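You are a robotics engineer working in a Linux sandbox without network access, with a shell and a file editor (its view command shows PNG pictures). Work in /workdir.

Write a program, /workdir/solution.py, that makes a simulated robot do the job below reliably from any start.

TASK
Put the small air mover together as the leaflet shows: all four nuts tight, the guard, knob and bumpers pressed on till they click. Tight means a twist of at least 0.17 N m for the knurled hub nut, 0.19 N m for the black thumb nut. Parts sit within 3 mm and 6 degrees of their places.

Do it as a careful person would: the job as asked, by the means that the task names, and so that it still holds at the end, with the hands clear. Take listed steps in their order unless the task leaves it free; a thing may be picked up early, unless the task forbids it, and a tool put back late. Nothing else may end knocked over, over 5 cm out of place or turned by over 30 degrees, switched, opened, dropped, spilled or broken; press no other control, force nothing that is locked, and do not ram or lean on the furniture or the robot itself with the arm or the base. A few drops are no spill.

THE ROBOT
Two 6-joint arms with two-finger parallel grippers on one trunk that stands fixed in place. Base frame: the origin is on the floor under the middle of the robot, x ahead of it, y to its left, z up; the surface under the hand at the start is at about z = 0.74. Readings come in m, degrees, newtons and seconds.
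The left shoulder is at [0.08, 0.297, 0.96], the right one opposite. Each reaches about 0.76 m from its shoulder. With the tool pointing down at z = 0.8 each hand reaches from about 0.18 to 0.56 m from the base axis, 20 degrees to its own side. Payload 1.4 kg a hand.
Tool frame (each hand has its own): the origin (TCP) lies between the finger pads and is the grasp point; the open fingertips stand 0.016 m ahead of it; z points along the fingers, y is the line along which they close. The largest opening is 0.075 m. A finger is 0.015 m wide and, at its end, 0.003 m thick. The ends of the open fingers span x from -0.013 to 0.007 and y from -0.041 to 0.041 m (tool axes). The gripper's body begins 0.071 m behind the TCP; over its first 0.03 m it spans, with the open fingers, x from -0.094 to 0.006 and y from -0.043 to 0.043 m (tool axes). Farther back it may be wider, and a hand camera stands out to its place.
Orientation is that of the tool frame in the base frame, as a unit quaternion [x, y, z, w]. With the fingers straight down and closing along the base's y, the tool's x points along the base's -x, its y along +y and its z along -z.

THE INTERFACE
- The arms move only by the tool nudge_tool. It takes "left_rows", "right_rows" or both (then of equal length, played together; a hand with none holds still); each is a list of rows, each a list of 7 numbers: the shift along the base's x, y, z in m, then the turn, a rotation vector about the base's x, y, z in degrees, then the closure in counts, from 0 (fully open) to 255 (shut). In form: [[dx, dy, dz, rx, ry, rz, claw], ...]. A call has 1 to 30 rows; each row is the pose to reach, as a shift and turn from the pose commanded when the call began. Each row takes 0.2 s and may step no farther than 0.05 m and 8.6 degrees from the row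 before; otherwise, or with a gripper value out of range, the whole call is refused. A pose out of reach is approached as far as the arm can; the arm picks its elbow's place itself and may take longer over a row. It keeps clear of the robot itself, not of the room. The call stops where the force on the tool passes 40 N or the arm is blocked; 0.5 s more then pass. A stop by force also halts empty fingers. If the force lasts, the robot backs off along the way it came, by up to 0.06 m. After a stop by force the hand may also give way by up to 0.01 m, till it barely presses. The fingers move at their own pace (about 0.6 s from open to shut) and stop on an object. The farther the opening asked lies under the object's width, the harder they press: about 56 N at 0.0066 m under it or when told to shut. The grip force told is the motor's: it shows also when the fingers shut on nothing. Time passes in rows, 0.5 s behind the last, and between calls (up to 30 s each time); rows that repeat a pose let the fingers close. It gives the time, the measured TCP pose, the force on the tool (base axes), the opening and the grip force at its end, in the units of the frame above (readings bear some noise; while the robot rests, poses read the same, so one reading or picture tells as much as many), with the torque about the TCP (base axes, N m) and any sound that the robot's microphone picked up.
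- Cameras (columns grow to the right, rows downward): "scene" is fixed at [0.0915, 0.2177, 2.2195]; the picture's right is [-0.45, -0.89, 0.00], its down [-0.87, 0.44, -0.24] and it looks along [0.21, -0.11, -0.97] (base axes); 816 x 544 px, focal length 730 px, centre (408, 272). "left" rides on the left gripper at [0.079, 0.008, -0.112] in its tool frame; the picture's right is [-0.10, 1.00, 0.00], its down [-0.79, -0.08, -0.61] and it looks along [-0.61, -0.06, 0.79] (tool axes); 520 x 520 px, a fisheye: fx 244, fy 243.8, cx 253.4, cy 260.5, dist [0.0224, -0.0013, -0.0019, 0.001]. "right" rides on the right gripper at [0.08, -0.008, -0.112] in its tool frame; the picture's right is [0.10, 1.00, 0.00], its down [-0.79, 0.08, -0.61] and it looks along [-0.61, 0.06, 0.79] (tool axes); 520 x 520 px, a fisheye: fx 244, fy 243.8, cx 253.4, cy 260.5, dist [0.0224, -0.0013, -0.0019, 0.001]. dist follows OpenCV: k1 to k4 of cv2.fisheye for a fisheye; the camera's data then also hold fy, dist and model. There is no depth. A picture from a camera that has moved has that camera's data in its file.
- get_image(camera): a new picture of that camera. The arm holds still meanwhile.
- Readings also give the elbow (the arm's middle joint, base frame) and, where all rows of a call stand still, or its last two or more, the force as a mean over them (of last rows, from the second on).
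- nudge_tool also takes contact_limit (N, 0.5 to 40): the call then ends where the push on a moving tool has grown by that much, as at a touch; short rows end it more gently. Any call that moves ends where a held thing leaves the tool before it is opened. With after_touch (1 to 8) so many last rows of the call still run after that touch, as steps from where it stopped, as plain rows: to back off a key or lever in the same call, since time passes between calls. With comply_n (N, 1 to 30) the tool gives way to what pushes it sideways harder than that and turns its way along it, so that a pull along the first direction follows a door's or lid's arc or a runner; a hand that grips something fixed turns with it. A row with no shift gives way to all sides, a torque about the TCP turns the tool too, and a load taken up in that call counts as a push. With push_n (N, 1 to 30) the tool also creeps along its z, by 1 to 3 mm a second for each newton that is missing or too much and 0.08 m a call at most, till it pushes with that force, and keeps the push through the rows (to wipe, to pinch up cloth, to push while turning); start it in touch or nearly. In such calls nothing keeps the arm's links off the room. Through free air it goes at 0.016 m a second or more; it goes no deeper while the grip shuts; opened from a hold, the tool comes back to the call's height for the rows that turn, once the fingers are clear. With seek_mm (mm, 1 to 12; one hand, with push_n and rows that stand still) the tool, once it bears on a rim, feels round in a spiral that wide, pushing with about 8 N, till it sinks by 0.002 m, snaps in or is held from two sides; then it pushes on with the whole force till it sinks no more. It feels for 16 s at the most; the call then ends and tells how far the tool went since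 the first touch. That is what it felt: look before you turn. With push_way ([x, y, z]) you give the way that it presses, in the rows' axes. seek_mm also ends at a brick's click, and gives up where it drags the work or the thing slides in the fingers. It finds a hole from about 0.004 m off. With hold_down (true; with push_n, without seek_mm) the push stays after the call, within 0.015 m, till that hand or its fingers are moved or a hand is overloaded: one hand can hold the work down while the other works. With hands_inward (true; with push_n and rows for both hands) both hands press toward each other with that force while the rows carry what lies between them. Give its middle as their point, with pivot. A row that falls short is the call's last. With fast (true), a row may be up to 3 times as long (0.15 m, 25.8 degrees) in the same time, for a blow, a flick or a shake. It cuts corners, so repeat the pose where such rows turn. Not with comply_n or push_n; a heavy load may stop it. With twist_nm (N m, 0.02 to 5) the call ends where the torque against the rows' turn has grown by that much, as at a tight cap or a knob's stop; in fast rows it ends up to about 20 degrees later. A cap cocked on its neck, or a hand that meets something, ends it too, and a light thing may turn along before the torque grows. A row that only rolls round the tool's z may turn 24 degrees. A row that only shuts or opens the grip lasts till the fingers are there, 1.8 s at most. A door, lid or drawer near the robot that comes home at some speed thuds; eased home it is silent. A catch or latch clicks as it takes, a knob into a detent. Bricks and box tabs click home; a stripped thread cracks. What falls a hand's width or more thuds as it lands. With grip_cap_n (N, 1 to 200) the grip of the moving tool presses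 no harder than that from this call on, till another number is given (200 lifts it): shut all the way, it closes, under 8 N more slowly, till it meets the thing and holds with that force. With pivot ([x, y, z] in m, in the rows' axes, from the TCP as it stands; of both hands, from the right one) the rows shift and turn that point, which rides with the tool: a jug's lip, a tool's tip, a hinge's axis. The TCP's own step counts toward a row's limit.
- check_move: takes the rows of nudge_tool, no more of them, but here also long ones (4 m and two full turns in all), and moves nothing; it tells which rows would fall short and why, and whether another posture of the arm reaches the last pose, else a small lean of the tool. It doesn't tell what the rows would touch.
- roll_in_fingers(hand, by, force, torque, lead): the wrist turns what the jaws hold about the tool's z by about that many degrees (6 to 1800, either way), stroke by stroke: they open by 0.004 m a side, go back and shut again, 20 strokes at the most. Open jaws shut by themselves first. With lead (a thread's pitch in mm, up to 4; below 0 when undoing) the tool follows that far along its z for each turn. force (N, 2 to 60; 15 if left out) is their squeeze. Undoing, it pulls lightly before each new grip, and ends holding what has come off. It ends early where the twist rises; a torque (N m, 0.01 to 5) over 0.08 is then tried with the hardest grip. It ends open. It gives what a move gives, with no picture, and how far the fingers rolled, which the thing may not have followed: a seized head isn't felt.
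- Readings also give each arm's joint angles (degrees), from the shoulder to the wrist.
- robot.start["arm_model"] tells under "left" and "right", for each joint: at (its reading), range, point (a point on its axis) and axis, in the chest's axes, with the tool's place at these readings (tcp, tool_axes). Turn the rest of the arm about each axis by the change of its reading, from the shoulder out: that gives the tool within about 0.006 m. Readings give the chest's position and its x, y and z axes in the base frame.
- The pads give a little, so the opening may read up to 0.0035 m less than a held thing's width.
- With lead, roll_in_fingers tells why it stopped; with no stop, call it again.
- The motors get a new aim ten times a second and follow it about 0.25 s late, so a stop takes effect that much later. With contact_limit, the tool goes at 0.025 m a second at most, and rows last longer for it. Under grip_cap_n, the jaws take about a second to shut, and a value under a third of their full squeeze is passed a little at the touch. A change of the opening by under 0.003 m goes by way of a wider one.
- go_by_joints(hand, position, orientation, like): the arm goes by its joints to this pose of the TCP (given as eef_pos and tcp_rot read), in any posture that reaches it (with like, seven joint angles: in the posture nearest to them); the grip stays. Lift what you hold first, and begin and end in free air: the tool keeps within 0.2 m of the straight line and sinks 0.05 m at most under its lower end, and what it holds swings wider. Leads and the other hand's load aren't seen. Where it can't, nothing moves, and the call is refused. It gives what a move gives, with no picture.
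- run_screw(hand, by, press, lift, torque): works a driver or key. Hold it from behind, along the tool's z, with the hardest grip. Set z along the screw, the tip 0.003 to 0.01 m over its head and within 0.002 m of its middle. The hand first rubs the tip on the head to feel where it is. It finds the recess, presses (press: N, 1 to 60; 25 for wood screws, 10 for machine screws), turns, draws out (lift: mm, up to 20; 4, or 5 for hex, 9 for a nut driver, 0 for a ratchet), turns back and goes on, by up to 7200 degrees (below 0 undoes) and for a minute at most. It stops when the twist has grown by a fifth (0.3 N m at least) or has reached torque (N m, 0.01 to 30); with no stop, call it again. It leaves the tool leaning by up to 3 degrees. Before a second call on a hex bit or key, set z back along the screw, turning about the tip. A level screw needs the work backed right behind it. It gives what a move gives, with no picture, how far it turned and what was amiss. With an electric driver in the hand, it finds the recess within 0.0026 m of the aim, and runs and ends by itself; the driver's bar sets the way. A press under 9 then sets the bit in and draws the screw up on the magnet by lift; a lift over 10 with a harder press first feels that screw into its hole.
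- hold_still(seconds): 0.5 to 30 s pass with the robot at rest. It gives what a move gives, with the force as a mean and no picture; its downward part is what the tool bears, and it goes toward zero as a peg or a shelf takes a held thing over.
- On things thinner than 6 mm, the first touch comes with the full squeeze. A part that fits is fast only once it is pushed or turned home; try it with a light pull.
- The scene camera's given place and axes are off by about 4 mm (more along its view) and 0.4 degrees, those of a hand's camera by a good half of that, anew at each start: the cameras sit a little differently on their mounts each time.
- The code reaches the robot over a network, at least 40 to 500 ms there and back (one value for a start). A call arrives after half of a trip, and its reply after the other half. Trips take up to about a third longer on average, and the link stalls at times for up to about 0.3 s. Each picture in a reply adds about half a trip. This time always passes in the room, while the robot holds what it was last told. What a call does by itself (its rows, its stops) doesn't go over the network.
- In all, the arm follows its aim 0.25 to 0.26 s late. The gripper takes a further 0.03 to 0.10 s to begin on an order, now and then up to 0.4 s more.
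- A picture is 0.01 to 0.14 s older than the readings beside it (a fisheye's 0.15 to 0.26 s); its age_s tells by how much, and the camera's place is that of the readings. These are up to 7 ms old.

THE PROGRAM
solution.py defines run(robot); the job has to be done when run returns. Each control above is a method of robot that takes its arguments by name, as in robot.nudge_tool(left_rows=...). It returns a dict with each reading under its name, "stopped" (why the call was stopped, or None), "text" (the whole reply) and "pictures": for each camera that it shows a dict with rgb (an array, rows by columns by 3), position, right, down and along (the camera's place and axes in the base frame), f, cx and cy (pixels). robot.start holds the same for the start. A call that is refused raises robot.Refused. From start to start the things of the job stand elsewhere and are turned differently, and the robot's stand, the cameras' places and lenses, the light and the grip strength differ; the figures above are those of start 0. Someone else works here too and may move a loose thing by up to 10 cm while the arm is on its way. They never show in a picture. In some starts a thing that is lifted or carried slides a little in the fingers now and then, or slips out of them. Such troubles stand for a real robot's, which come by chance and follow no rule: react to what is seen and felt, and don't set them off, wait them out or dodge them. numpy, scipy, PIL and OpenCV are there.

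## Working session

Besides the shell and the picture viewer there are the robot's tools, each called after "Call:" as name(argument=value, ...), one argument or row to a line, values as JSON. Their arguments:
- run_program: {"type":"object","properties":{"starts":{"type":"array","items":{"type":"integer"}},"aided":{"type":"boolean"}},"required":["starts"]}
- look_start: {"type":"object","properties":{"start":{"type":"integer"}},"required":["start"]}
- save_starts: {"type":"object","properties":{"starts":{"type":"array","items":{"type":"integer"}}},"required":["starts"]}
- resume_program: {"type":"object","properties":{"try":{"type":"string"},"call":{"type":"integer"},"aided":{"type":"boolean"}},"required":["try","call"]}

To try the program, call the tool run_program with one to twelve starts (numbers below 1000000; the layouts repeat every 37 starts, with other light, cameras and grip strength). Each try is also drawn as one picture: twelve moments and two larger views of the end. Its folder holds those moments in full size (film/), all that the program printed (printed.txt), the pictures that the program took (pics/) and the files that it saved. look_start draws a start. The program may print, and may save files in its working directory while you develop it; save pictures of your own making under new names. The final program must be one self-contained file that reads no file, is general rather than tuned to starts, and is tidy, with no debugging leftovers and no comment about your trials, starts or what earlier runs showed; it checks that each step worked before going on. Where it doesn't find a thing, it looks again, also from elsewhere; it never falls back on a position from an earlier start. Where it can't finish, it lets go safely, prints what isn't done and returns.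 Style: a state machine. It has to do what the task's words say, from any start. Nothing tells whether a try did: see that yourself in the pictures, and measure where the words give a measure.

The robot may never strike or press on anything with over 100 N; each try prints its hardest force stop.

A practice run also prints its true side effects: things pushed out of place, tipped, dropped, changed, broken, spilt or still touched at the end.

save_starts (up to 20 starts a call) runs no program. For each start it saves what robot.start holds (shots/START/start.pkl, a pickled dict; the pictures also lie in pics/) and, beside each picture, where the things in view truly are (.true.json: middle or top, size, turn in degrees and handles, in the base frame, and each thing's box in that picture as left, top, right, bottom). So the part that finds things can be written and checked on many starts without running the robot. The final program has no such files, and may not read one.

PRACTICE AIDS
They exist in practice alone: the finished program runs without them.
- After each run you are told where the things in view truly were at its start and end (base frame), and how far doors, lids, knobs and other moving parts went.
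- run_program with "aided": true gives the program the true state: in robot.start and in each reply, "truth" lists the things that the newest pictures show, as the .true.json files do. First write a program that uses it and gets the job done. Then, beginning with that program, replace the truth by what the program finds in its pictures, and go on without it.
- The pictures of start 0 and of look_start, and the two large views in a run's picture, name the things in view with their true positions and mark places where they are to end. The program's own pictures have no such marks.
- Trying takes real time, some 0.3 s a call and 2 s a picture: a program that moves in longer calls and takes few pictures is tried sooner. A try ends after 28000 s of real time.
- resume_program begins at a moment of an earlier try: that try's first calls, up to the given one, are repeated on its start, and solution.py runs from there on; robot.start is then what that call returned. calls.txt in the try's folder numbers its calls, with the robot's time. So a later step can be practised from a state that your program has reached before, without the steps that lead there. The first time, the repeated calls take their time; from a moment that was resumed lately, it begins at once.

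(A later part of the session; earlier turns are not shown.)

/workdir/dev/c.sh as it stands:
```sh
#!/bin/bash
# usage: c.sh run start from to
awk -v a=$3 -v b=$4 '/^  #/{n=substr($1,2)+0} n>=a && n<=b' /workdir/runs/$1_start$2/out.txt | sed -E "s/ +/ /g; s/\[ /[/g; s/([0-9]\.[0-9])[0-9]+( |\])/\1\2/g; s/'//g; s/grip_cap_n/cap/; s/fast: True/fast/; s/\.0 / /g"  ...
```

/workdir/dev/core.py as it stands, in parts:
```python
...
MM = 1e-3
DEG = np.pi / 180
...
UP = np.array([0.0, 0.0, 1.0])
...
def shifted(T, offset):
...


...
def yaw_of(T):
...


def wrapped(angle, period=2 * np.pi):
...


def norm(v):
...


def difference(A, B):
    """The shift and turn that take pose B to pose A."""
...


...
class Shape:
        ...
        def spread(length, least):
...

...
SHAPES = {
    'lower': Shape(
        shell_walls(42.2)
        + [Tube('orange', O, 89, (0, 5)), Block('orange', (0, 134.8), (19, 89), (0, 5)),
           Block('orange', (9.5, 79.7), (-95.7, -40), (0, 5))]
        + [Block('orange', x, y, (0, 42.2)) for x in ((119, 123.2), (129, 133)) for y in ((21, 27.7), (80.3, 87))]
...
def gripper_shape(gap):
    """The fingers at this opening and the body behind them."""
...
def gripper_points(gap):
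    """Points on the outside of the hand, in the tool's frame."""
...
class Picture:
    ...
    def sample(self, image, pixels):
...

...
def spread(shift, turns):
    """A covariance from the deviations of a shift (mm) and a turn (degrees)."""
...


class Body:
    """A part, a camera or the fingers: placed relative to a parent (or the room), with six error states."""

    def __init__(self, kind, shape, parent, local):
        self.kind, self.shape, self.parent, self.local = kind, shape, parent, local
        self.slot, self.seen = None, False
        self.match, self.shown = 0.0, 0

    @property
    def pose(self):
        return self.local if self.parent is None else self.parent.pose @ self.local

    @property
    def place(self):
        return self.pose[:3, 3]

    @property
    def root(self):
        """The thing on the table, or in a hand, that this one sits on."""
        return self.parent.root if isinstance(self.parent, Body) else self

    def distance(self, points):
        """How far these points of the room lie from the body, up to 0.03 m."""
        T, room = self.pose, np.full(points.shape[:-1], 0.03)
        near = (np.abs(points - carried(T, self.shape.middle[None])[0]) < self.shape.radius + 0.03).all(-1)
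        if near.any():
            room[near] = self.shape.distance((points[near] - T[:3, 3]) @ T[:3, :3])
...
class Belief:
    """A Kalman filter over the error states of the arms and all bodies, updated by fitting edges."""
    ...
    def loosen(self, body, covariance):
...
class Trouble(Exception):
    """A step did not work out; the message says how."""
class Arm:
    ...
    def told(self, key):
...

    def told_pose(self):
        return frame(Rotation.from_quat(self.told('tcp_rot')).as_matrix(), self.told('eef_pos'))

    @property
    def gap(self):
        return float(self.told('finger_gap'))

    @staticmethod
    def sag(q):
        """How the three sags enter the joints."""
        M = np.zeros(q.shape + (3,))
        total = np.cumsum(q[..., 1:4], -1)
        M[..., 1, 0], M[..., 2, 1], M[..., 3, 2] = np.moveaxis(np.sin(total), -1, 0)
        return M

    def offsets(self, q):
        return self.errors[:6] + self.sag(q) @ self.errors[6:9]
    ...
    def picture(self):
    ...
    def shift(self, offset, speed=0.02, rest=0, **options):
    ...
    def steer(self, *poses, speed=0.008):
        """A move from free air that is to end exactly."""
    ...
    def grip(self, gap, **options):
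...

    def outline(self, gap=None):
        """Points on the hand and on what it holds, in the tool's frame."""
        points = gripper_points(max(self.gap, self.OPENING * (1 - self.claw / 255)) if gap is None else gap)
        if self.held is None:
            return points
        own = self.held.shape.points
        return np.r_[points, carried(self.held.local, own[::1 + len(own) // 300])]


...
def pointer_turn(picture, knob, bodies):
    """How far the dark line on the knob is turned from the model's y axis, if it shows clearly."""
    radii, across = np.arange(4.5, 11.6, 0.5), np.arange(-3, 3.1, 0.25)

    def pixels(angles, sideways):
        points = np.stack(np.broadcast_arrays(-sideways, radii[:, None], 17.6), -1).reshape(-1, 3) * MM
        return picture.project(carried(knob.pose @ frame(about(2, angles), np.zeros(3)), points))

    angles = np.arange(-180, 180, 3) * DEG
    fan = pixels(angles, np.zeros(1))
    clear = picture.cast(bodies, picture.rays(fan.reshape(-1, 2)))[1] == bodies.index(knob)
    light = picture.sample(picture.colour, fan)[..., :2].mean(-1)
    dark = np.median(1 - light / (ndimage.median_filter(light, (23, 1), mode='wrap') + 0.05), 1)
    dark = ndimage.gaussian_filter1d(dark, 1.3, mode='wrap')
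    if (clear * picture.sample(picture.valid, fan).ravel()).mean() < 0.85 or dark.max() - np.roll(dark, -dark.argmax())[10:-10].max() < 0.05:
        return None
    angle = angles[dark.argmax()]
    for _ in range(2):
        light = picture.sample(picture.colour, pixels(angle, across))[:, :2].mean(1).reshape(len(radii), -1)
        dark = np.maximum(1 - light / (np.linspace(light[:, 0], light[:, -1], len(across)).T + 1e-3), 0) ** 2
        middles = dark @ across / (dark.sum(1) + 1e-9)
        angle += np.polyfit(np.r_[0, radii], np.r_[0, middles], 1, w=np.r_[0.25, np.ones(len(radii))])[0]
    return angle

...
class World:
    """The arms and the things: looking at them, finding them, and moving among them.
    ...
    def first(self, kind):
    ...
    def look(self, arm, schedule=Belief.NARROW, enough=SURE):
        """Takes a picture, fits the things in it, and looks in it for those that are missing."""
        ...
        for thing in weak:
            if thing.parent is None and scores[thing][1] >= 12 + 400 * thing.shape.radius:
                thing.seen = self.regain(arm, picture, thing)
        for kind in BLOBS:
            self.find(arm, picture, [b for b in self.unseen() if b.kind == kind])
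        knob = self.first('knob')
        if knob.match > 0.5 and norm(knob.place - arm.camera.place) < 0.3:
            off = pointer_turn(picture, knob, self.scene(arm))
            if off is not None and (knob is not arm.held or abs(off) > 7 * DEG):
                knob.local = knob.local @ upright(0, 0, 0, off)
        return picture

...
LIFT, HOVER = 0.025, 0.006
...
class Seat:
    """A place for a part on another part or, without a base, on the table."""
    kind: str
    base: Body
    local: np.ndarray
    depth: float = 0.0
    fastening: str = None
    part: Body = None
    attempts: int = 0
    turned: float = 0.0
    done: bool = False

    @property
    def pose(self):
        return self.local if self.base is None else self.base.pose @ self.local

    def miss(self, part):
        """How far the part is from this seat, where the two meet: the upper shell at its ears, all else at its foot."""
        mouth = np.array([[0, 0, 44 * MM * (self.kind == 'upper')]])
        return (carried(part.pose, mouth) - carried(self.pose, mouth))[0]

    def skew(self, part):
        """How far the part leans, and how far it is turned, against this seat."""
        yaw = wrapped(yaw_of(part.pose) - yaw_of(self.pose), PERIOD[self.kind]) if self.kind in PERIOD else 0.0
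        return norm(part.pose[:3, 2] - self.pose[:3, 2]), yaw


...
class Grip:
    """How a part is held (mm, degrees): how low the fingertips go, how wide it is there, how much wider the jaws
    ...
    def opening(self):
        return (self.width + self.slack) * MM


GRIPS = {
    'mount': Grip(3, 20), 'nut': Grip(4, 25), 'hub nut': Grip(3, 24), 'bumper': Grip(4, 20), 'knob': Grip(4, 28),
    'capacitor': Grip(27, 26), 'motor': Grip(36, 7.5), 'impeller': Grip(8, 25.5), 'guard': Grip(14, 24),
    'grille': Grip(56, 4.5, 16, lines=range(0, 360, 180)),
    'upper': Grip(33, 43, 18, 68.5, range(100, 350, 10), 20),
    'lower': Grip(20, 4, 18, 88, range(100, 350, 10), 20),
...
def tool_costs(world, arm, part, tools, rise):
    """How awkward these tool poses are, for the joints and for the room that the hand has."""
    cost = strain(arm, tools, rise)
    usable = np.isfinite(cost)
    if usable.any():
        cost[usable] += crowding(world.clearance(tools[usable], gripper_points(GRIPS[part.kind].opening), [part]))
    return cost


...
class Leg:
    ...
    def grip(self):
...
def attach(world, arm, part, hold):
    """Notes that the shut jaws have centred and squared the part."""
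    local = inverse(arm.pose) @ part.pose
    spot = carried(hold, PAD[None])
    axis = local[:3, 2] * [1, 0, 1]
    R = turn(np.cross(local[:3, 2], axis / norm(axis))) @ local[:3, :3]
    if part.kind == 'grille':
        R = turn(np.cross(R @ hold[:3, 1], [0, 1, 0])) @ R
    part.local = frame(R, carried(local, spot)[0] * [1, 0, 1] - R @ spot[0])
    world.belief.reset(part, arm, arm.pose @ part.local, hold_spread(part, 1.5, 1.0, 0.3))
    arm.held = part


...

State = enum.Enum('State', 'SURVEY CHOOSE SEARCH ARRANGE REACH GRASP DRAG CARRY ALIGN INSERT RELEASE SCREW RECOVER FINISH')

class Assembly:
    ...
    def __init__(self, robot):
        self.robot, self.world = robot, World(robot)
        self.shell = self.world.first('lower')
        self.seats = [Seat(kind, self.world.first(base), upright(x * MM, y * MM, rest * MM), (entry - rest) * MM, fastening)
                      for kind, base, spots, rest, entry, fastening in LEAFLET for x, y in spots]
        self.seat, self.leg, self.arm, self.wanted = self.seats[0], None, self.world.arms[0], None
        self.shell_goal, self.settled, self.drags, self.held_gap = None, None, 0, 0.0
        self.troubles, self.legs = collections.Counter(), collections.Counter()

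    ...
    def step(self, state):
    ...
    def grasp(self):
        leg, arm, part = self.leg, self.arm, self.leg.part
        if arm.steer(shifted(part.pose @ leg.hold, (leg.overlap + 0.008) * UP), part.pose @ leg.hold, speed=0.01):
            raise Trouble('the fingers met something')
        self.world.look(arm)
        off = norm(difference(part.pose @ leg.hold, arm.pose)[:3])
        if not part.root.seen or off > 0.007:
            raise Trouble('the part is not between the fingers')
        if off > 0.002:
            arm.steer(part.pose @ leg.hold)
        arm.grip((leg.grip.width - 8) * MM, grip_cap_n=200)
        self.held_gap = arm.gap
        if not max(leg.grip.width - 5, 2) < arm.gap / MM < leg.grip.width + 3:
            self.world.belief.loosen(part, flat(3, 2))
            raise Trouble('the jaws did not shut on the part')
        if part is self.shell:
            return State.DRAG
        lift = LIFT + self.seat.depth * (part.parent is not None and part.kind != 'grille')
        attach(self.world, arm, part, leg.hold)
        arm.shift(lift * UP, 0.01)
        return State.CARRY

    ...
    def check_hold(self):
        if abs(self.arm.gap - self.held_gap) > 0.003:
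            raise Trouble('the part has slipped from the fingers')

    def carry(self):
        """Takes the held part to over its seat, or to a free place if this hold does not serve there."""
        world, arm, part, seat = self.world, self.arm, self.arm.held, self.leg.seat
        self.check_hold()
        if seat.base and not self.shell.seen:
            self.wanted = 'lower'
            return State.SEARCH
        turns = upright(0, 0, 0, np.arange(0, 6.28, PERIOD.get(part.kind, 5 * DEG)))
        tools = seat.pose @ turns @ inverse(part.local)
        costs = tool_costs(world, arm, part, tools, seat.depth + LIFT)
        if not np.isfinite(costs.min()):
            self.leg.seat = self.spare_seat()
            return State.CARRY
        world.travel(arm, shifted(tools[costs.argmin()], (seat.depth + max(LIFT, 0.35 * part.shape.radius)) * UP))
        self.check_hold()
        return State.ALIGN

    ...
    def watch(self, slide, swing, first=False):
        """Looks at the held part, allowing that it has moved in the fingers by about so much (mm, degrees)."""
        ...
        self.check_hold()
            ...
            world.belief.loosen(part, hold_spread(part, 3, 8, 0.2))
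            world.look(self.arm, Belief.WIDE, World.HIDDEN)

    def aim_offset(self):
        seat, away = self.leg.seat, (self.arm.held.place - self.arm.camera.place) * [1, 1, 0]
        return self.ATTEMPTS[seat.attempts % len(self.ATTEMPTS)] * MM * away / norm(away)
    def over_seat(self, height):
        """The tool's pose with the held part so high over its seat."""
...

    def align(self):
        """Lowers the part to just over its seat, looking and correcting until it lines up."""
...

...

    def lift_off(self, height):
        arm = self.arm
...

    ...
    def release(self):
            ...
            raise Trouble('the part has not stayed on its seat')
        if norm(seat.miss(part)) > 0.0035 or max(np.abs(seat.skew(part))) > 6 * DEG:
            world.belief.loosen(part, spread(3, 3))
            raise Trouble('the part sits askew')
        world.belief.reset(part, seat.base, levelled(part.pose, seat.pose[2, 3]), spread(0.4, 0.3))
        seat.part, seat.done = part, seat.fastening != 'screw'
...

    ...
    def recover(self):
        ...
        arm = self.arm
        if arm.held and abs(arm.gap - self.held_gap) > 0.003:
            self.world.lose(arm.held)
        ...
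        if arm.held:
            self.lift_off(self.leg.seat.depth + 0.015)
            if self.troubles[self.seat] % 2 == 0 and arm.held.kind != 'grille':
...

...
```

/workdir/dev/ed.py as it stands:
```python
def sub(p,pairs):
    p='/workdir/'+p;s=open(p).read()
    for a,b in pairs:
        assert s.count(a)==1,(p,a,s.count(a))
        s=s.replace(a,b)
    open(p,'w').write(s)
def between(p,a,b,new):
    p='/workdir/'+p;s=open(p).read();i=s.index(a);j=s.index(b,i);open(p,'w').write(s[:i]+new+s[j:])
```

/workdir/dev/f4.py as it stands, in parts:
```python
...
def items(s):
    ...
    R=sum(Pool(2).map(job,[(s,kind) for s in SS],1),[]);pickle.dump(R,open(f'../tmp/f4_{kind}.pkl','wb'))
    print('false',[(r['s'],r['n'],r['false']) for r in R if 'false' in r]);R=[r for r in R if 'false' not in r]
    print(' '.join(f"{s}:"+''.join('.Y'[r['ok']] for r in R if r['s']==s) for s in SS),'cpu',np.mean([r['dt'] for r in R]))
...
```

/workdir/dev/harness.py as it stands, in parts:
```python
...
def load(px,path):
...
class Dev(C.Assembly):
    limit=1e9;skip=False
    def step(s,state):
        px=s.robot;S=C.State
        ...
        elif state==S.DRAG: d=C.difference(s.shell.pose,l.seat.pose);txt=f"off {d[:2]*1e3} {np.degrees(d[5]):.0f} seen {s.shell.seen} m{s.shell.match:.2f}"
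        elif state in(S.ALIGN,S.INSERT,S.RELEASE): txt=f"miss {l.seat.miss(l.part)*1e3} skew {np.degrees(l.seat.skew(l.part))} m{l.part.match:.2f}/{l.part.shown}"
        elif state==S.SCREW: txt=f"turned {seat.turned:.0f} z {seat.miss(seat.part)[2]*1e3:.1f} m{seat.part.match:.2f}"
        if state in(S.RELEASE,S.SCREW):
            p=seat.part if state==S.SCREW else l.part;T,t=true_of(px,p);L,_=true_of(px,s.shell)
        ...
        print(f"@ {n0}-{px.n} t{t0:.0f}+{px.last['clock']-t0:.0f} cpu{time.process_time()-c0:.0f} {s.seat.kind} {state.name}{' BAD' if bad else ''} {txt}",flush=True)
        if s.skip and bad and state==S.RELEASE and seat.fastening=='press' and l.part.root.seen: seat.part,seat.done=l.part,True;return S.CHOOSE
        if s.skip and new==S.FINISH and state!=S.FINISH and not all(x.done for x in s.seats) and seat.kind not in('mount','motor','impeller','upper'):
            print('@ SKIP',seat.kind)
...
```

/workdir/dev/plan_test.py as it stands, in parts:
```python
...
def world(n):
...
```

```bash
cd /workdir/dev; sed -i "s/print('false',\[(r\['s'\],r\['n'\],r\['false'\]) for r in R if 'false' in r\])/print('false',sum('false' in r for r in R))/" f4.py; grep -hE '^@.*knob RELEASE.*TRUE' ../runs/017_start*/out.txt | sed -E 's/.*RELEASE//; s/ +/ /g' | cut -c1-120; cat > kn4.py <<'E'
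from harness import *
from core import *
D=pickle.load(open('knob.pkl','rb'));by={}
for d in D:
    k=Body('knob',SHAPES['knob'],None,d['T']);f=Body('fingers',gripper_shape(d['gap']),None,d['hand'])
    off=pointer_turn(d['p'],k,[f,k]);c='H' if d['held'] else 'S' if d['seated'] else 'T'
    by.setdefault(d['s'],[]).append(c+('-' if off is None else f"{np.degrees(wrapped(yaw_of(d['T'])+off-d['true']*DEG)):.0f}"))
for s,v in by.items(): print(s,' '.join(v))
E
python kn4.py 2>&1 | tail -12
```

```text
 miss [-0.01 -0.44 0. ] skew [ 0.14 -4.3 ] m0.76/40 TRUE [ 70.58 -116.68 34. ] yaw -0 tilt 0
 miss [-0.66 0.29 0. ] skew [0.21 2.06] m0.79/39 TRUE [ 69.9 -116.14 34. ] yaw 4 tilt 0
 miss [-2.2 0.52 -0. ] skew [0.19 1.3 ] m0.83/41 TRUE [ 70.3 -115.99 34. ] yaw -2 tilt 0
 BAD miss [-0.18 -0.23 -1.32] skew [0.68 9.68] m0.81/39 TRUE [ 69.29 -117.62 34. ] yaw 10 tilt 0
 miss [-2.06 -0.03 -0. ] skew [ 0.13 -1.94] m0.77/40 TRUE [ 69.75 -116.71 34. ] yaw -3 tilt 0
 miss [ 1.96 -0.64 -0. ] skew [ 0. -2.1] m0.83/39 TRUE [-178.77 107.96 0. ] yaw 105 tilt 0
 BAD miss [ 0.32 -0.32 -1.63] skew [ 0.88 10. ] m0.78/41 TRUE [ 70.95 -115.85 34. ] yaw 14 tilt 0
 miss [-0.15 -0.07 0. ] skew [0.02 4.25] m0.79/38 TRUE [ 70.07 -116.11 34. ] yaw 4 tilt 0
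 miss [-1.01 0.66 -0. ] skew [0.16 0.34] m0.83/40 TRUE [ 70.77 -115.95 34. ] yaw 1 tilt 0
 miss [-0.08 -0.47 0. ] skew [ 0.09 -1.86] m0.79/36 TRUE [ 69.81 -115.84 34. ] yaw -6 tilt 0
 miss [-0.48 -0.16 0. ] skew [0.13 3.72] m0.80/42 TRUE [ 69.57 -116.05 34. ] yaw 7 tilt 0
 miss [-0.4 -0.36 0. ] skew [0.22 1.58] m0.79/34 TRUE [ 70.07 -116.11 34. ] yaw 2 tilt 0
0 T-0 T1 H2 H2 H1 H1 S1
1 T-1 T0 H-4 H-4 H-4 H-4 H-4 S0
2 T-1 T-0 H-3 H-2 S-1
3 T1 T0 H1 H1 H1 S0
6 T-1 T0 H1 H1 S-0
8 T1 T1 H0 H1 H1 S1
10 T-0 T-1 H2 H1 H2 H2 S1
12 T0 T-1 H-1 H-1 H-0 H-1 S1
15 T-0 T1 H-1 H-1 H-2 S-1
18 T1 T1 H0 H-1 S1
19 T1 T1 H-2 H-1 S-1
```

```bash
cd /workdir/runs; grep -H "slipped" */out.txt | cut -c1-110; grep -l -i -E "thud|left the tool|leaves|has left" */out.txt | tr '\n' ' '; echo; grep -H -i -E "thud|left the|has left" */out.txt | sed -E 's/ +/ /g' | cut -c1-260 | head -12; for r in 0{05..16}; do echo -n "$r:$(ls -d ${r}_* 2>/dev/null | sed 's/.*start//' | sort -n | tr '\n' ',')=$(cat ${r}_*/out.txt 2>/dev/null | grep -c ' GRASP gap') "; done
```

```text
017_start19/out.txt:impeller, carry: the part has slipped from the fingers
017_start3/out.txt:upper, insert: the part has slipped from the fingers
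015_start0/out.txt 015_start1/out.txt 015_start5/out.txt 017_start10/out.txt 017_start19/out.txt 
015_start0/out.txt: #243 t506 r 19r [ 89.04 471.22 106.6 ] 59d c201.0 -> [ 499.5 -273.9 888.7] F[ 6.1 -1. -0.3] Mz0.03 g16.0/0 STOP stopped in row 9 (right hand): the held thing left the tool; the commanded pose is now the measured one stopped in row 9 (right 
015_start1/out.txt: #259 t502 r 11r [-6.43 7.69 -4.27] 130d c255.0 {'twist_nm': 0.15, 'fast': np.True_} -> [473.9 -9.5 855.7] F[-5.8 -3.5 -0.7] Mz0.0 g2.5/0 STOP stopped in row 6 (right hand): the held thing left the tool; the commanded pose is now the measure
015_start1/out.txt: #281 t548 r 11r [-5.86 6.74 -4.67] 130d c255.0 {'twist_nm': 0.15, 'fast': np.True_} -> [472.4 -8.8 855.6] F[-2.2 -1.7 -0.2] Mz0.01 g0.0/38 STOP stopped in row 6 (right hand): the held thing left the tool; the commanded pose is now the measu
015_start1/out.txt: #320 t632 r 11r [ 1.15 2.29 -5.06] 133d c255.0 {'twist_nm': 0.15, 'fast': np.True_} -> [497.1 -20.3 856. ] F[-5.9 -3.1 -0.1] Mz-0.05 g12.5/0 STOP stopped in row 4 (right hand): the held thing left the tool; the commanded pose is now the mea
015_start1/out.txt: #359 t713 r 11r [ 3.57 4.83 -5.34] 133d c255.0 {'twist_nm': 0.15, 'fast': np.True_} -> [508.5 -25.7 856.7] F[-3.6 -2.7 0.3] Mz-0.04 g12.9/0 STOP stopped in row 4 (right hand): the held thing left the tool; the commanded pose is now the meas
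015_start5/out.txt: #255 t576 r 11r [-3.38 1.86 -1.3 ] 170d c255.0 {'twist_nm': 0.15, 'fast': np.True_} -> [ 398.3 -126.6 854.2] F[ 3.4 1.2 -0.4] Mz-0.03 g8.1/0 STOP stopped in row 5 (right hand): the held thing left the tool; the commanded pose is now the mea
017_start10/out.txt: #417 t859 l 17r [-184.21 -328.42 84.91] 3d c136.0 -> [648.7 134. 975. ] F[-0.4 2.1 1.5] Mz0.03 g35.1/0 STOP stopped in row 9 (left hand): the held thing left the tool; the commanded pose is now the measured one stopped in row 9 (left hand)
017_start19/out.txt: #196 t380 r 1r [-1.18 -1.38 -8. ] 1d c195.0 -> [ 667. -163.6 788.5] F[5.2 0.3 0. ] Mz0.01 g20.2/0 STOP stopped in row 1 (right hand): the held thing left the tool; the commanded pose is now the measured one stopped in row 1 (right hand): t
005:1,5,=0 006:38,=0 007:1,=0 008:1,=0 009:1,=0 010:1,=0 011:1,=0 012:1,=0 013:1,=0 014:0,1,2,3,4,5,6,7,8,9,10,11,=0 015:0,1,2,3,4,5,7,8,9,10,12,14,=84 016:1,3,10,12,=0 
```

```bash
cd /workdir/dev; ./c.sh 017 19 191 199 200; echo; ./c.sh 017 10 413 419 200; echo; ./c.sh 015 0 240 245 200; grep -h "#417 " ../runs/017_start10/out.txt | cut -c200-600
```

```text
 #191 look r fin0.84/38 low0.71/42 imp0.84/205 gri0.86/21
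@ 188-191 t361+11 cpu1 impeller REACH 
 #192 t375 r 7r [-0 0 -42.9] 1d c121 -> [666.6 -162.7 766.1] F[0.2 0.2 1.3] Mz0 g39.3/0 
 #193 look r fin0.77/38 low0.73/20 imp0.80/197 gri0.86/21
 #194 t378 r 1r [0. 0. 0.] 0d c195 {cap: 200} -> [667.2 -163.2 765.7] F[-10.5 -1.5 2.7] Mz0 g25.1/58 
 #195 t379 r 4r [-1.2 -0.2 29.3] 0d c195 -> [667.3 -163.2 788.1] F[0.3 -0.4 -3.3] Mz0 g15.1/0 
@ 191-195 t372+7 cpu1 impeller GRASP gap 15.1
impeller, carry: the part has slipped from the fingers
@ 195-195 t379+0 cpu0 impeller CARRY BAD 
 #196 t380 r 1r [-1.1 -1.3 -8. ] 1d c195 -> [667. -163.6 788.5] F[5.2 0.3 0. ] Mz0 g20.2/0 STOP stopped in row 1 (right hand): the held thing left the tool; the commanded pose is now the measured one 
 #197 t381 r 1r [0. 0. 0.] 0d c159 {cap: 200} -> [667. -163.3 788.5] F[0.1 -0.1 0.4] Mz0 g28.0/0 
 #198 t383 r 6r [-0.8 -0.2 42.2 ] 0d c159 -> [666.3 -162.7 826.5] F[2.2 0.1 -3.6] Mz0 g28.0/0 
 #199 look r fin0.84/38 low0.78/44 gri0.83/55
@ 195-199 t379+4 cpu1 impeller RECOVER 
@ 199-199 t383+0 cpu0 impeller CHOOSE 

 #413 t852 l 8r [-0.9 1.8 -51.3] 0d c48 -> [681.3 272.8 792.5] F[0.5 -0.6 3. ] Mz-0 g60.7/0 
 #414 look l fin0.85/32 upp0.79/328
 #415 t855 l 1r [0. 0. 0.] 0d c136 {cap: 200} -> [682.7 272.8 792.5] F[-8.6 0. 1.3] Mz0 g41.1/36 
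 #416 t857 l 4r [-1.5 0 29.3] 0d c136 -> [676.9 275.3 808.7] F[3.8 -0.7 -5.5] Mz0 g41.1/36 
@ 412-416 t849+7 cpu1 upper GRASP gap 41.1
 #417 t859 l 17r [-184.2 -328.4 84.9] 3d c136 -> [648.7 134. 975. ] F[-0.4 2.1 1.5] Mz0 g35.1/0 STOP stopped in row 9 (left hand): the held thing left the tool; the commanded pose is now the measured 
upper, carry: the left arm was stopped on its way
@ 416-417 t857+2 cpu0 upper CARRY BAD 
 #418 t860 l 1r [0. 0. 0.] 0d c136 -> [650.3 133.8 975.5] F[0.8 0.3 2.8] Mz0 g35.1/0 
 #419 t861 l 1r [0. 0. 0.] 0d c91 {cap: 200} -> [649.8 131.8 974.4] F[-9.8 4.8 -2.6] Mz0 g48.1/0 

 #240 t501 r 2r [-2.2 -0.9 -0.6] 0d c126 -> [380. -420.5 776. ] F[-0.4 1.5 2.4] Mz0 g38.0/0 
 #241 t502 r 1r [0. 0. 0.] 0d c201 {cap: 200} -> [380.9 -420.7 776.5] F[-3.2 2.3 1.6] Mz0 g24.5/48 
 #242 t503 r 4r [0. 0. 25.] 0d c201 -> [381.5 -421. 799.2] F[0.1 -0.2 -3.9] Mz-0 g24.5/48 
@ 236-242 t496+7 cpu0 guard GRASP gap 24.5
 #243 t506 r 19r [89 471.2 106.6 ] 59d c201 -> [499.5 -273.9 888.7] F[6.1 -1. -0.3] Mz0 g16.0/0 STOP stopped in row 9 (right hand): the held thing left the tool; the commanded pose is now the measured
guard, carry: the right arm was stopped on its way
@ 242-243 t503+3 cpu0 guard CARRY BAD 
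 #244 t507 r 1r [0. 0. 0.] 0d c201 -> [501.9 -274.5 889.7] F[4.9 0.2 -0.5] Mz-0 g16.0/0 
 #245 t508 r 1r [0. 0. 0.] 0d c156 {cap: 200} -> [501.7 -275.1 889.7] F[3.6 -0.2 0.7] Mz0 g28.9/0 
ow the measured one stopped in row 9 (left hand): the held thing left the tool; the commanded pose is now the measured one
```

```bash
cd /workdir/dev; cat > m1.py <<'E'
import re,glob,collections,sys,numpy as np
D=collections.defaultdict(list)
for f in glob.glob(f'/workdir/runs/{sys.argv[1]}_start*/out.txt'):
    for l in open(f):
        m=re.match(r'@ (\d+)-(\d+) t\d+\+(\d+) cpu\d+ (.*?) (ALIGN|RELEASE|INSERT)( BAD)? miss \[(.*?)\] skew \[(.*?)\] m([\d.]+)/(\d+)',l)
        if m: D[m[5],m[4]].append((float(m[9]),int(m[10]),int(m[2])-int(m[1]),*map(float,m[7].split()),*map(float,m[8].split())))
for k,v in sorted(D.items()):
    if k[0]=='INSERT': continue
    v=np.array(v);print(k,len(v),'match',np.sort(v[:,0])[:3],'shown',v[:,1].min(),'calls',np.sort(v[:,2])[-3:],'lat',np.round(np.sort(np.hypot(v[:,3],v[:,4]))[-2:],1),'lean',np.sort(v[:,6])[-2:])
E
python m1.py 017
```

```text
('ALIGN', 'bumper') 118 match [0.44 0.48 0.49] shown 16.0 calls [9. 9. 9.] lat [5.  5.4] lean [1.36 2.27]
('ALIGN', 'capacitor') 13 match [0.57 0.71 0.74] shown 30.0 calls [5. 5. 9.] lat [1.5 2.9] lean [0.69 0.7 ]
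('ALIGN', 'grille') 28 match [0. 0. 0.] shown 0.0 calls [ 8.  8. 11.] lat [3.8 4.4] lean [0.35 0.45]
('ALIGN', 'guard') 11 match [0.53 0.56 0.57] shown 107.0 calls [5. 5. 7.] lat [1.4 2.7] lean [0.42 0.47]
('ALIGN', 'hub nut') 17 match [0.65 0.69 0.7 ] shown 27.0 calls [5. 7. 9.] lat [2.5 3. ] lean [1.31 2.16]
('ALIGN', 'impeller') 14 match [0.73 0.73 0.74] shown 177.0 calls [5. 5. 9.] lat [1.3 1.6] lean [0.45 0.47]
('ALIGN', 'knob') 13 match [0.62 0.64 0.67] shown 32.0 calls [7. 7. 9.] lat [1.3 2.5] lean [0.62 0.99]
('ALIGN', 'motor') 12 match [0.59 0.64 0.66] shown 145.0 calls [3. 5. 5.] lat [1.3 1.5] lean [0.51 0.61]
('ALIGN', 'mount') 68 match [0.54 0.6  0.61] shown 18.0 calls [9. 9. 9.] lat [2.6 3.3] lean [1.03 1.11]
('ALIGN', 'nut') 37 match [0.57 0.6  0.61] shown 30.0 calls [7. 7. 9.] lat [3.  3.4] lean [0.77 0.79]
('ALIGN', 'upper') 15 match [0.   0.47 0.65] shown 0.0 calls [ 7. 10. 14.] lat [2.  3.1] lean [0.41 3.78]
('RELEASE', 'bumper') 45 match [0.76 0.79 0.8 ] shown 17.0 calls [4. 4. 4.] lat [3.7 6.3] lean [0.46 0.46]
('RELEASE', 'capacitor') 13 match [0.69 0.79 0.8 ] shown 55.0 calls [4. 4. 4.] lat [1.4 3.4] lean [0.27 0.27]
('RELEASE', 'grille') 13 match [0.62 0.64 0.65] shown 23.0 calls [4. 4. 4.] lat [4.  4.8] lean [0.42 0.9 ]
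('RELEASE', 'guard') 11 match [0.61 0.63 0.64] shown 89.0 calls [4. 4. 4.] lat [1.3 1.4] lean [0.42 0.52]
('RELEASE', 'hub nut') 12 match [0.12 0.19 0.57] shown 35.0 calls [4. 4. 4.] lat [2.6 2.9] lean [0.43 0.45]
('RELEASE', 'impeller') 12 match [0.79 0.82 0.83] shown 190.0 calls [4. 4. 4.] lat [1.4 2.3] lean [0.36 0.47]
('RELEASE', 'knob') 12 match [0.76 0.77 0.78] shown 34.0 calls [4. 4. 4.] lat [2.1 2.3] lean [0.68 0.88]
('RELEASE', 'motor') 12 match [0.64 0.65 0.66] shown 123.0 calls [4. 4. 4.] lat [1.2 3. ] lean [0.18 0.29]
('RELEASE', 'mount') 58 match [0.58 0.78 0.8 ] shown 23.0 calls [4. 4. 4.] lat [2.2 3.3] lean [0.33 0.36]
('RELEASE', 'nut') 33 match [0.65 0.66 0.73] shown 43.0 calls [4. 4. 4.] lat [3.2 6.2] lean [0.8  0.93]
('RELEASE', 'upper') 13 match [0.74 0.74 0.75] shown 344.0 calls [4. 4. 4.] lat [2. 2.] lean [0.29 0.32]
```

```bash
cd /workdir/dev; cp -r ../src ../src_v5; python - <<'E' && python build.py && echo built
from ed import *
sub('src/e_find.py',[("""    if (clear * picture.sample(picture.valid, fan).ravel()).mean() < 0.85 or dark.max() - np.roll(dark, -dark.argmax())[10:-10].max() < 0.05:
""","""    lead = dark.max() - np.roll(dark, -dark.argmax())[10:-10].max()
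    if lead < 0.05 or (clear * picture.sample(picture.valid, fan).ravel()).mean() < 0.85:
""")])
sub('src/f_world.py',[("abs(off) > 7 * DEG","abs(off) > 4 * DEG")])
sub('src/d_arm.py',[('''    @staticmethod
    def sag(q):''','''    @property
    def aimed_gap(self):
        return self.OPENING * (1 - self.claw / 255)

    @property
    def gripping(self):
        """Whether something keeps the jaws from shutting as far as they were told to."""
        return self.gap > self.aimed_gap + 0.002

    @staticmethod
    def sag(q):'''),
("    def outline(self, gap=None):","    def outline(self):"),
("gripper_points(max(self.gap, self.OPENING * (1 - self.claw / 255)) if gap is None else gap)","gripper_points(max(self.gap, self.aimed_gap))")])
sub('src/g_plan.py',[
("""    done: bool = False

""","""    done: bool = False
    failed_from: tuple = ()

    @property
    def gates(self):
        \"\"\"The heights over its rest at which the part has to be in line; the upper shell passes the grille first.\"\"\"
        return (42 * MM, self.depth) if self.kind == 'upper' and self.base else (self.depth,)

"""),
("""        return (self.width + self.slack) * MM
""","""        return (self.width + self.slack) * MM

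    @functools.cached_property
    def outline(self):
        \"\"\"Points on the open hand and, with a margin behind them, on the shut fingers.\"\"\"
        shut = gripper_points(self.width * MM) - [3 * MM, 0, 0]
        return np.r_[gripper_points(self.opening), shut[(shut[:, 2] < 14 * MM) & (shut[:, 2] > -20 * MM) & (shut[:, 0] < 0)]]
"""),
("'bumper': Grip(4, 20)","'bumper': Grip(6, 20)"),
("gripper_points(GRIPS[part.kind].opening), [part]","GRIPS[part.kind].outline, [part]"),
])
sub('src/h_states.py',[
("    arm.held = part\n","    arm.held, part.seen = part, True\n"),
("State = enum.Enum('State', 'SURVEY CHOOSE SEARCH ARRANGE REACH GRASP DRAG CARRY ALIGN INSERT RELEASE SCREW RECOVER FINISH')",
 "State = enum.Enum('State', 'SURVEY CHOOSE SEARCH ARRANGE REACH GRASP DRAG CARRY ALIGN FEEL INSERT RELEASE SCREW '\n                           'RECOVER FINISH')"),
("self.shell_goal, self.settled, self.drags, self.held_gap = None, None, 0, 0.0","self.shell_goal, self.settled, self.drags, self.blocked_at = None, None, 0, None"),
("""        arm.grip((leg.grip.width - 8) * MM, grip_cap_n=200)
        self.held_gap = arm.gap
""","""        arm.grip((leg.grip.width - 13) * MM, grip_cap_n=200)
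"""),
("LIFT + self.seat.depth * (part.parent","LIFT + self.seat.gates[0] * (part.parent"),
("        if abs(self.arm.gap - self.held_gap) > 0.003:\n","        if not self.arm.gripping:\n"),
("""        if not np.isfinite(costs.min()):
""","""        for tool in seat.failed_from:
            costs += 4 * np.exp(-norm(difference(tools, tool)[:, 3:]) / (50 * DEG))
        if not np.isfinite(costs.min()):
"""),
("""        self.check_hold()
        return State.ALIGN
""","""        self.check_hold()
        self.blocked_at = None
        return State.ALIGN
"""),
("""            world.look(self.arm, Belief.WIDE, World.HIDDEN)
""","""            world.look(self.arm, Belief.WIDE, World.HIDDEN)
        if part.match < 0.3 and self.leg.seat.base:
            raise Trouble('the part does not show between the fingers as it should')
"""),
("""        if norm(seat.miss(part)) > 0.0035 or max(np.abs(seat.skew(part))) > 6 * DEG:
            world.belief.loosen(part, spread(3, 3))
            raise Trouble('the part sits askew')
""","""        if norm(seat.miss(part)) > 0.0045 or max(np.abs(seat.skew(part))) > 6 * DEG:
            if seat.fastening != 'press':
                world.belief.loosen(part, spread(3, 3))
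                raise Trouble('the part sits askew')
            print(f'The {part.kind} has clicked on, but seems to sit askew.')
"""),
("if arm.held and abs(arm.gap - self.held_gap) > 0.003:","if arm.held and not arm.gripping:"),
("self.lift_off(self.leg.seat.depth + 0.015)","self.lift_off(self.leg.seat.gates[0] + 0.015)"),
])
between('src/h_states.py','    def align(self):','    def lift_off','''    def misalignment(self):
        """How far the held part is out of line with its seat, as a share of what is good enough."""
        part, seat = self.arm.held, self.leg.seat
        lean, yaw = seat.skew(part)
        return max(norm((seat.miss(part) - self.aim_offset())[:2]) / 0.0015,
                   lean / min(3 * DEG, 0.003 / part.shape.radius), abs(yaw) / min(2 * DEG, 0.0012 / part.shape.radius))

    def align(self):
        """Lowers the part to just over its seat, looking and correcting until it lines up."""
        arm, part, seat = self.arm, self.arm.held, self.leg.seat
        planned = seat.pose
        self.watch(1.5, 3, True)
        for gate in [gate for gate in seat.gates if gate == seat.depth or gate < seat.miss(part)[2]]:
            for _ in range(5):
                off = difference(seat.pose, planned)
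                if seat.base and (not self.shell.seen or norm(off[:3]) > 0.015 or norm(off[3:]) > 10 * DEG):
                    return State.CARRY
                arm.steer(self.over_seat(max((seat.miss(part)[2] + gate + HOVER) / 2, gate + HOVER)), self.over_seat(gate + HOVER))
                if seat.base is None:
                    return State.INSERT
                self.watch(0.3, 0.7)
                if self.misalignment() < 1:
                    break
            if self.misalignment() > 2.5:
                raise Trouble('the part does not come in line with its seat')
        return State.FEEL if seat.fastening == 'screw' and self.blocked_at is None else State.INSERT

    def descend(self, aside=0.0):
        """Lowers the part into the mouth of its seat, or so far to one side of it."""
        poses = [self.over_seat(self.leg.seat.depth + height) for height in (HOVER / 2, -0.007)]
        self.arm.steer(*shifted(np.array(poses), aside * self.arm.pose[:3, 1]), speed=0.005)

    def feel(self):
        """Sets a nut on its stud off centre, to learn how far down the hand gets when the nut does not go on."""
        self.descend(0.0055)
        self.blocked_at = self.arm.read[2, 3]
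        self.lift_off(self.leg.seat.depth + HOVER)
        return State.ALIGN

    def insert(self):
        """Sets the part in, or presses it on; if it does not go home, it is lifted and lined up anew."""
        arm, seat = self.arm, self.leg.seat
        if seat.base is None:
            arm.steer(self.over_seat(-0.002))
            return State.RELEASE
        clicks = arm.clicks
        self.descend()
        if self.press_home(clicks) if seat.fastening == 'press' else self.has_entered() and self.set_home():
            return State.RELEASE
        seat.attempts += 1
        if seat.attempts % 4 == 0:
            seat.failed_from += (arm.pose,)
            raise Trouble('the part does not go home on its seat')
        self.lift_off(seat.depth + HOVER)
        return State.ALIGN

    def press_home(self, clicks):
        """Presses step by step until there has been one click more."""
        for _ in range(6):
            if self.arm.clicks == clicks and self.arm.told('wrist_force')[2] < 20:
                self.arm.shift(-0.003 * UP, 0.004, 1)
        return self.arm.clicks > clicks

    def has_entered(self):
        arm, seat = self.arm, self.leg.seat
        if seat.fastening != 'screw':
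            return seat.miss(arm.held)[2] < seat.depth - 0.0035
        self.blocked_at = max(self.blocked_at, arm.read[2, 3])
        return arm.read[2, 3] < self.blocked_at - 0.002

    def set_home(self):
        """Lowers a part that has passed the mouth of its seat the rest of the way, and sees that it got there."""
        arm, part, seat = self.arm, self.arm.held, self.leg.seat
        for beyond in (0.003, 0.004):
            arm.shift(-max(seat.miss(part)[2] + beyond, 0) * UP, 0.006, 1)
            self.watch(0.5, 1)
            if not 0.003 < seat.miss(part)[2] < 0.006:
                break
        return seat.miss(part)[2] < 0.003 and norm(seat.miss(part)[:2]) < 0.005

''')
sub('dev/harness.py',[("elif state in(S.ALIGN,S.INSERT,S.RELEASE): txt=","elif state in(S.ALIGN,S.FEEL,S.INSERT,S.RELEASE): txt="),
("        if state in(S.RELEASE,S.SCREW):","        if state==S.INSERT and seat.fastening=='screw' and l.seat.base: txt+=f' deeper {(s.blocked_at-s.zz)*1e3:.1f}'\n        if state in(S.RELEASE,S.SCREW):"),
("    def step(s,state):","    def has_entered(s):\n        s.zz=s.arm.read[2,3];return super().has_entered()\n    def step(s,state):"),
("        if s.skip and bad and state==S.RELEASE and seat.fastening=='press' and l.part.root.seen: seat.part,seat.done=l.part,True;return S.CHOOSE\n","")])
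E
cat plan_test.py | head -50; grep -n "def shift" -A2 core.py | head; sed -n 1,20p build.py
```

```text
built
from harness import *
from core import *
from maps import truth,draw,tile
class Fake:
    def __init__(s,n): s.start=pickle.load(open(f'/workdir/shots/{n}/start.pkl','rb'))
def world(n):
    w=World(Fake(n))
    for k,T in truth(n):
        b=[b for b in w.things if b.kind==k and not b.seen][0]
        if k=='grille': b=w.first('stand');T=shifted(T,[0,0,-.005])
        b.local=T;b.seen=True
    w.widen_bounds();return w
def desc(l):
    if not np.isfinite(l.cost): return f'{l.part.kind[:3]}:FAIL'
    return f"{l.part.kind[:3]}{'>' if l.seat.base is None else ':'}{l.arm.name[0]}{np.degrees(np.arccos(-l.hold[2,2])):.0f}/{l.cost:.1f}"
def test(n):
    t0=time.process_time();w=world(n);out=[];sh=w.first('lower')
    seats=[Seat(k,w.first(b),upright(x*MM,y*MM,z*MM),(e-z)*MM,f) for k,b,sp,z,e,f in LEAFLET for x,y in sp]
    before=[(b.kind,b.pose) for b in w.things if b.root.seen];p0=sh.pose;stops=[]
    A=Assembly.__new__(Assembly);A.world=w;A.shell=sh;A.seats=seats;A.shell_goal=None;A.drags=0
    for it in range(12):
        if A.arrange()!=State.REACH: break
        l=A.leg;out.append(desc(l));l.part.local=l.seat.pose
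        if l.part is sh: A.shell_goal=None;A.drags+=1
    t1=time.process_time()-t0
    after=[(b.kind,b.pose) for b in w.things if b.root.seen]
    out.append(f"[{p0[0,3]:.2f},{p0[1,3]:.2f},{yaw_of(p0)/DEG:.0f}->{sh.place[0]:.2f},{sh.place[1]:.2f},{yaw_of(sh.pose)/DEG:.0f}]")
    used=set()
    for s in seats:
        c=[b for b in w.things if b.kind==s.kind and b.root.seen and b not in used]
        if not c: continue
        p=min(c,key=lambda b:norm(b.place-s.pose[:3,3]));used.add(p)
        for it in range(3):
            l=plan_leg(w,p,s);out.append(desc(l))
            if not np.isfinite(l.cost) or l.seat is s: break
            p.local=l.seat.pose
            if p.kind=='upper': after.append((p.kind,p.pose))
        p.parent,p.local=s.base,s.local
        if s.fastening=='screw':
            p.local=shifted(p.local,-.007*UP)
            try: a,t,l0,l1=plan_strokes(w,p,p.pose);out.append(f"({a.name[0]}{t/DEG:.0f}:{l0-l1})")
            except Trouble: out.append('(FAIL)')
    print(n,f'cpu{t1:.0f}/{time.process_time()-t0:.0f}',' '.join(out),flush=True)
    return draw(after,str(n))
if __name__=='__main__':
    from multiprocessing import Pool
    L=[int(a) for a in sys.argv[1:]] or range(20)
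    tile(Pool(2).map(test,L,1),4,'../v/a.png')
60:def shifted(T, offset):
61-    return frame(T[..., :3, :3], T[..., :3, 3] + offset)
62-
--
815:    def shift(self, offset, speed=0.02, rest=0, **options):
816-        return self.play(self.paced([shifted(self.aim, offset)], speed), rest, **options)
817-
import glob
src=''.join(open(f).read() for f in sorted(glob.glob('/workdir/src/[a-z]_*.py')))
open('/workdir/dev/core.py','w').write(src.rstrip()+'\n')
```

```bash
cd /workdir/dev; export OMP_NUM_THREADS=1 OPENBLAS_NUM_THREADS=1; python plan_test.py 4 5 7 9 11 14 16 17 0 1 12 13 2>&1 | tail -14 | cut -c1-420
```

```text
5 cpu3/8 [0.43,-0.00,-90->0.43,-0.00,-90] mou:l10/3.6 mou:l0/3.0 mou:l10/3.3 mot:r10/0.5 imp:r10/1.2 hub:r10/1.3 (l10:180) kno:l10/2.2 cap:r0/0.8 gri:r10/0.6 upp:l20/0.9 nut>l38/8.6 nut:r10/0.8 (r0:200) nut:l20/2.0 (l20:160) nut:l0/1.5 (r0:200) bum:l30/4.8 gua:r10/0.5
4 cpu4/10 low>r20/0.7 [0.43,-0.05,-90->0.41,-0.00,-90] mou:l10/3.2 mou:l0/2.9 mou:l10/3.4 mot:r10/0.4 imp:r20/1.8 hub:r10/1.2 (l10:180) kno:l10/2.9 cap:r0/0.8 gri:r10/0.7 upp:l20/1.9 nut:l20/7.1 (r0:200) nut:l10/1.3 (l10:190) nut:l0/0.8 (r0:200) bum>r0/7.3 bum:r20/3.1 gua:r10/0.5
7 cpu4/10 low>r20/0.9 [0.52,-0.07,-94->0.42,-0.02,-79] mou:l0/4.9 mou:l0/3.0 mou:l10/3.3 mot:r10/0.5 imp:r20/1.7 hub:r10/1.2 (r10:180) kno:l30/6.8 cap:r0/0.7 gri:r20/1.5 upp:l20/0.9 nut:l30/3.8 (r0:200) nut:l10/1.3 (l10:200) nut:l10/0.8 (r0:200) bum:l20/4.2 gua:r10/0.4
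9 cpu1/9 low>l20/1.1 [0.50,0.00,-90->0.44,0.00,-60] mou:l20/4.0 mou:l10/3.0 mou:l20/3.7 mot:r10/0.6 imp:r30/4.0 hub:r10/1.6 (l10:180) kno>l52/10.6 kno:r0/2.1 cap:r20/1.7 gri:r30/3.3 upp:l20/2.6 nut:l38/7.2 (r10:200) nut:l10/1.2 (l10:200) nut:l10/1.0 (l0:200) bum:l20/4.5 gua:r20/0.9
11 cpu5/10 nut>r0/4.0 low>r20/0.6 [0.44,-0.06,-87->0.40,-0.01,-87] mou:l0/4.3 mou:l0/2.9 mou:l10/3.4 mot:r10/0.4 imp:r10/1.0 hub:r10/1.2 (l10:190) kno:l10/2.3 cap:r0/0.8 gri:r10/0.7 upp>l30/5.7 upp:l20/1.2 nut:r0/0.8 (r0:200) nut:l10/1.4 (l10:190) nut:r0/1.1 (r10:200) bum:l20/3.3 gua:r10/0.3
14 cpu3/10 nut>l0/4.0 low>r20/0.6 [0.47,-0.09,-90->0.41,-0.01,-75] mou:l10/3.3 mou>r52/10.8 mou:r10/3.1 mou:l10/3.2 mot:r10/0.3 imp:r30/4.0 hub:r10/1.2 (r10:190) kno:l0/3.1 cap:r0/0.7 gri:r30/3.0 upp>l38/6.9 upp:l20/1.4 nut:r10/0.8 (r0:200) nut:l20/2.5 (l10:200) nut:r30/3.9 (r0:190) bum:l20/3.3 gua:r10/0.5
17 cpu3/7 hub>r0/4.4 low>l20/1.1 [0.54,0.05,-89->0.42,0.03,-59] mou:l10/3.1 mou:l10/3.1 mou:l10/3.3 mot:r10/0.7 imp:r30/4.1 hub:r10/1.6 (l10:180) kno:l20/3.1 cap:r10/0.8 gri:r30/3.2 upp:l20/1.9 nut:l30/3.7 (r10:200) nut:l10/0.9 (l0:200) nut:l10/0.9 (l0:200) bum:l30/5.7 gua:r20/1.0
16 cpu4/13 nut>r0/4.2 low>r20/1.0 [0.49,0.01,4->0.39,0.01,-56] mou:r10/3.5 mou:l0/3.0 mou:l10/3.1 mot:r10/0.3 imp:r20/1.7 hub:r10/1.2 (l10:190) kno:l10/3.7 cap>r38/6.6 cap:r10/0.7 gri:r20/1.3 upp>l30/6.1 upp:l20/1.5 nut:r10/1.0 (r10:200) nut:l0/3.6 (l0:200) nut:l10/0.9 (l0:200) bum>l0/7.1 bum:l10/2.8 gua:r10/0.4
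0 cpu2/8 low>l20/0.7 [0.48,0.05,-90->0.42,-0.00,-75] mou:l10/3.2 mou:l0/3.0 mou:l10/3.2 mot:r10/0.4 imp:r20/1.7 hub:r10/1.2 (l10:190) kno:l30/5.5 cap>r52/7.9 cap:r10/0.8 gri:r20/1.1 upp:l20/1.1 nut:r0/1.6 (r0:200) nut:l10/1.0 (l10:200) nut:l10/0.8 (r0:190) bum:l20/3.2 gua:r10/0.4
1 cpu7/12 [0.41,-0.06,-89->0.41,-0.06,-89] mou:r10/3.3 mou:l10/3.0 mou:l0/4.2 mot:r0/0.3 imp:r10/1.0 hub:r10/1.2 (r10:180) kno:l20/3.5 cap:r0/0.7 gri:r10/0.7 upp:l20/0.9 nut:r20/3.9 (r0:200) nut:l30/3.7 (l20:140) nut:l10/0.9 (r10:200) bum:r10/2.6 gua:r10/0.3
12 cpu7/14 kno>r20/4.7 nut>r0/4.5 low>r20/4.7 low>r20/0.9 [0.56,-0.17,72->0.45,-0.03,-38] mou:l0/4.8 mou:l10/3.2 mou:l20/4.3 mot:r10/0.5 imp:r30/4.5 hub:r10/1.3 (r10:170) kno:r0/2.7 cap:r10/0.7 gri:r52/20.0 upp>l38/6.8 upp:l20/1.0 nut:r0/5.8 (r20:160) nut:l10/1.1 (l0:200) nut:r0/0.8 (r0:190) bum:l38/9.8 gua:r30/3.1
13 cpu6/13 mou>l10/4.4 nut>r45/8.6 low>r20/0.9 [0.51,-0.12,-89->0.45,-0.07,-29] mou:l20/3.9 mou:l10/3.4 mot:r10/0.4 imp:r30/3.8 hub:r10/1.2 (r10:200) kno:r30/5.9 cap:r30/3.5 gri:r38/6.8 upp:l20/2.3 nut>l0/6.0 nut:r20/1.8 (r20:130) nut:l10/1.0 (l10:170) nut:l20/2.1 (r0:190) bum:l30/7.9 bum:r0/3.5 gua:r10/0.4
```

```bash
cd /workdir; ls; ls runs | tail -15; wc -l src/*.py dev/core.py; cat solution.py
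```

```text
dev
pics
runs
shots
solution.py
src
src_v1
src_v2
src_v3
src_v4
src_v5
start0
tmp
v
016_start10
016_start12
016_start3
017_start0
017_start1
017_start10
017_start12
017_start13
017_start15
017_start18
017_start19
017_start2
017_start3
017_start6
017_start8
   145 src/a_base.py
   250 src/b_shapes.py
   262 src/c_vision.py
   187 src/d_arm.py
   152 src/e_find.py
   219 src/f_world.py
   306 src/g_plan.py
   456 src/h_states.py
  1977 dev/core.py
  3954 total
import sys;sys.path.insert(0,'/workdir/dev')
from harness import *
def main(px):
    A=Dev(px);A.skip=True;A.limit=2300;A.run()
run=wrap(main,0,True)
```

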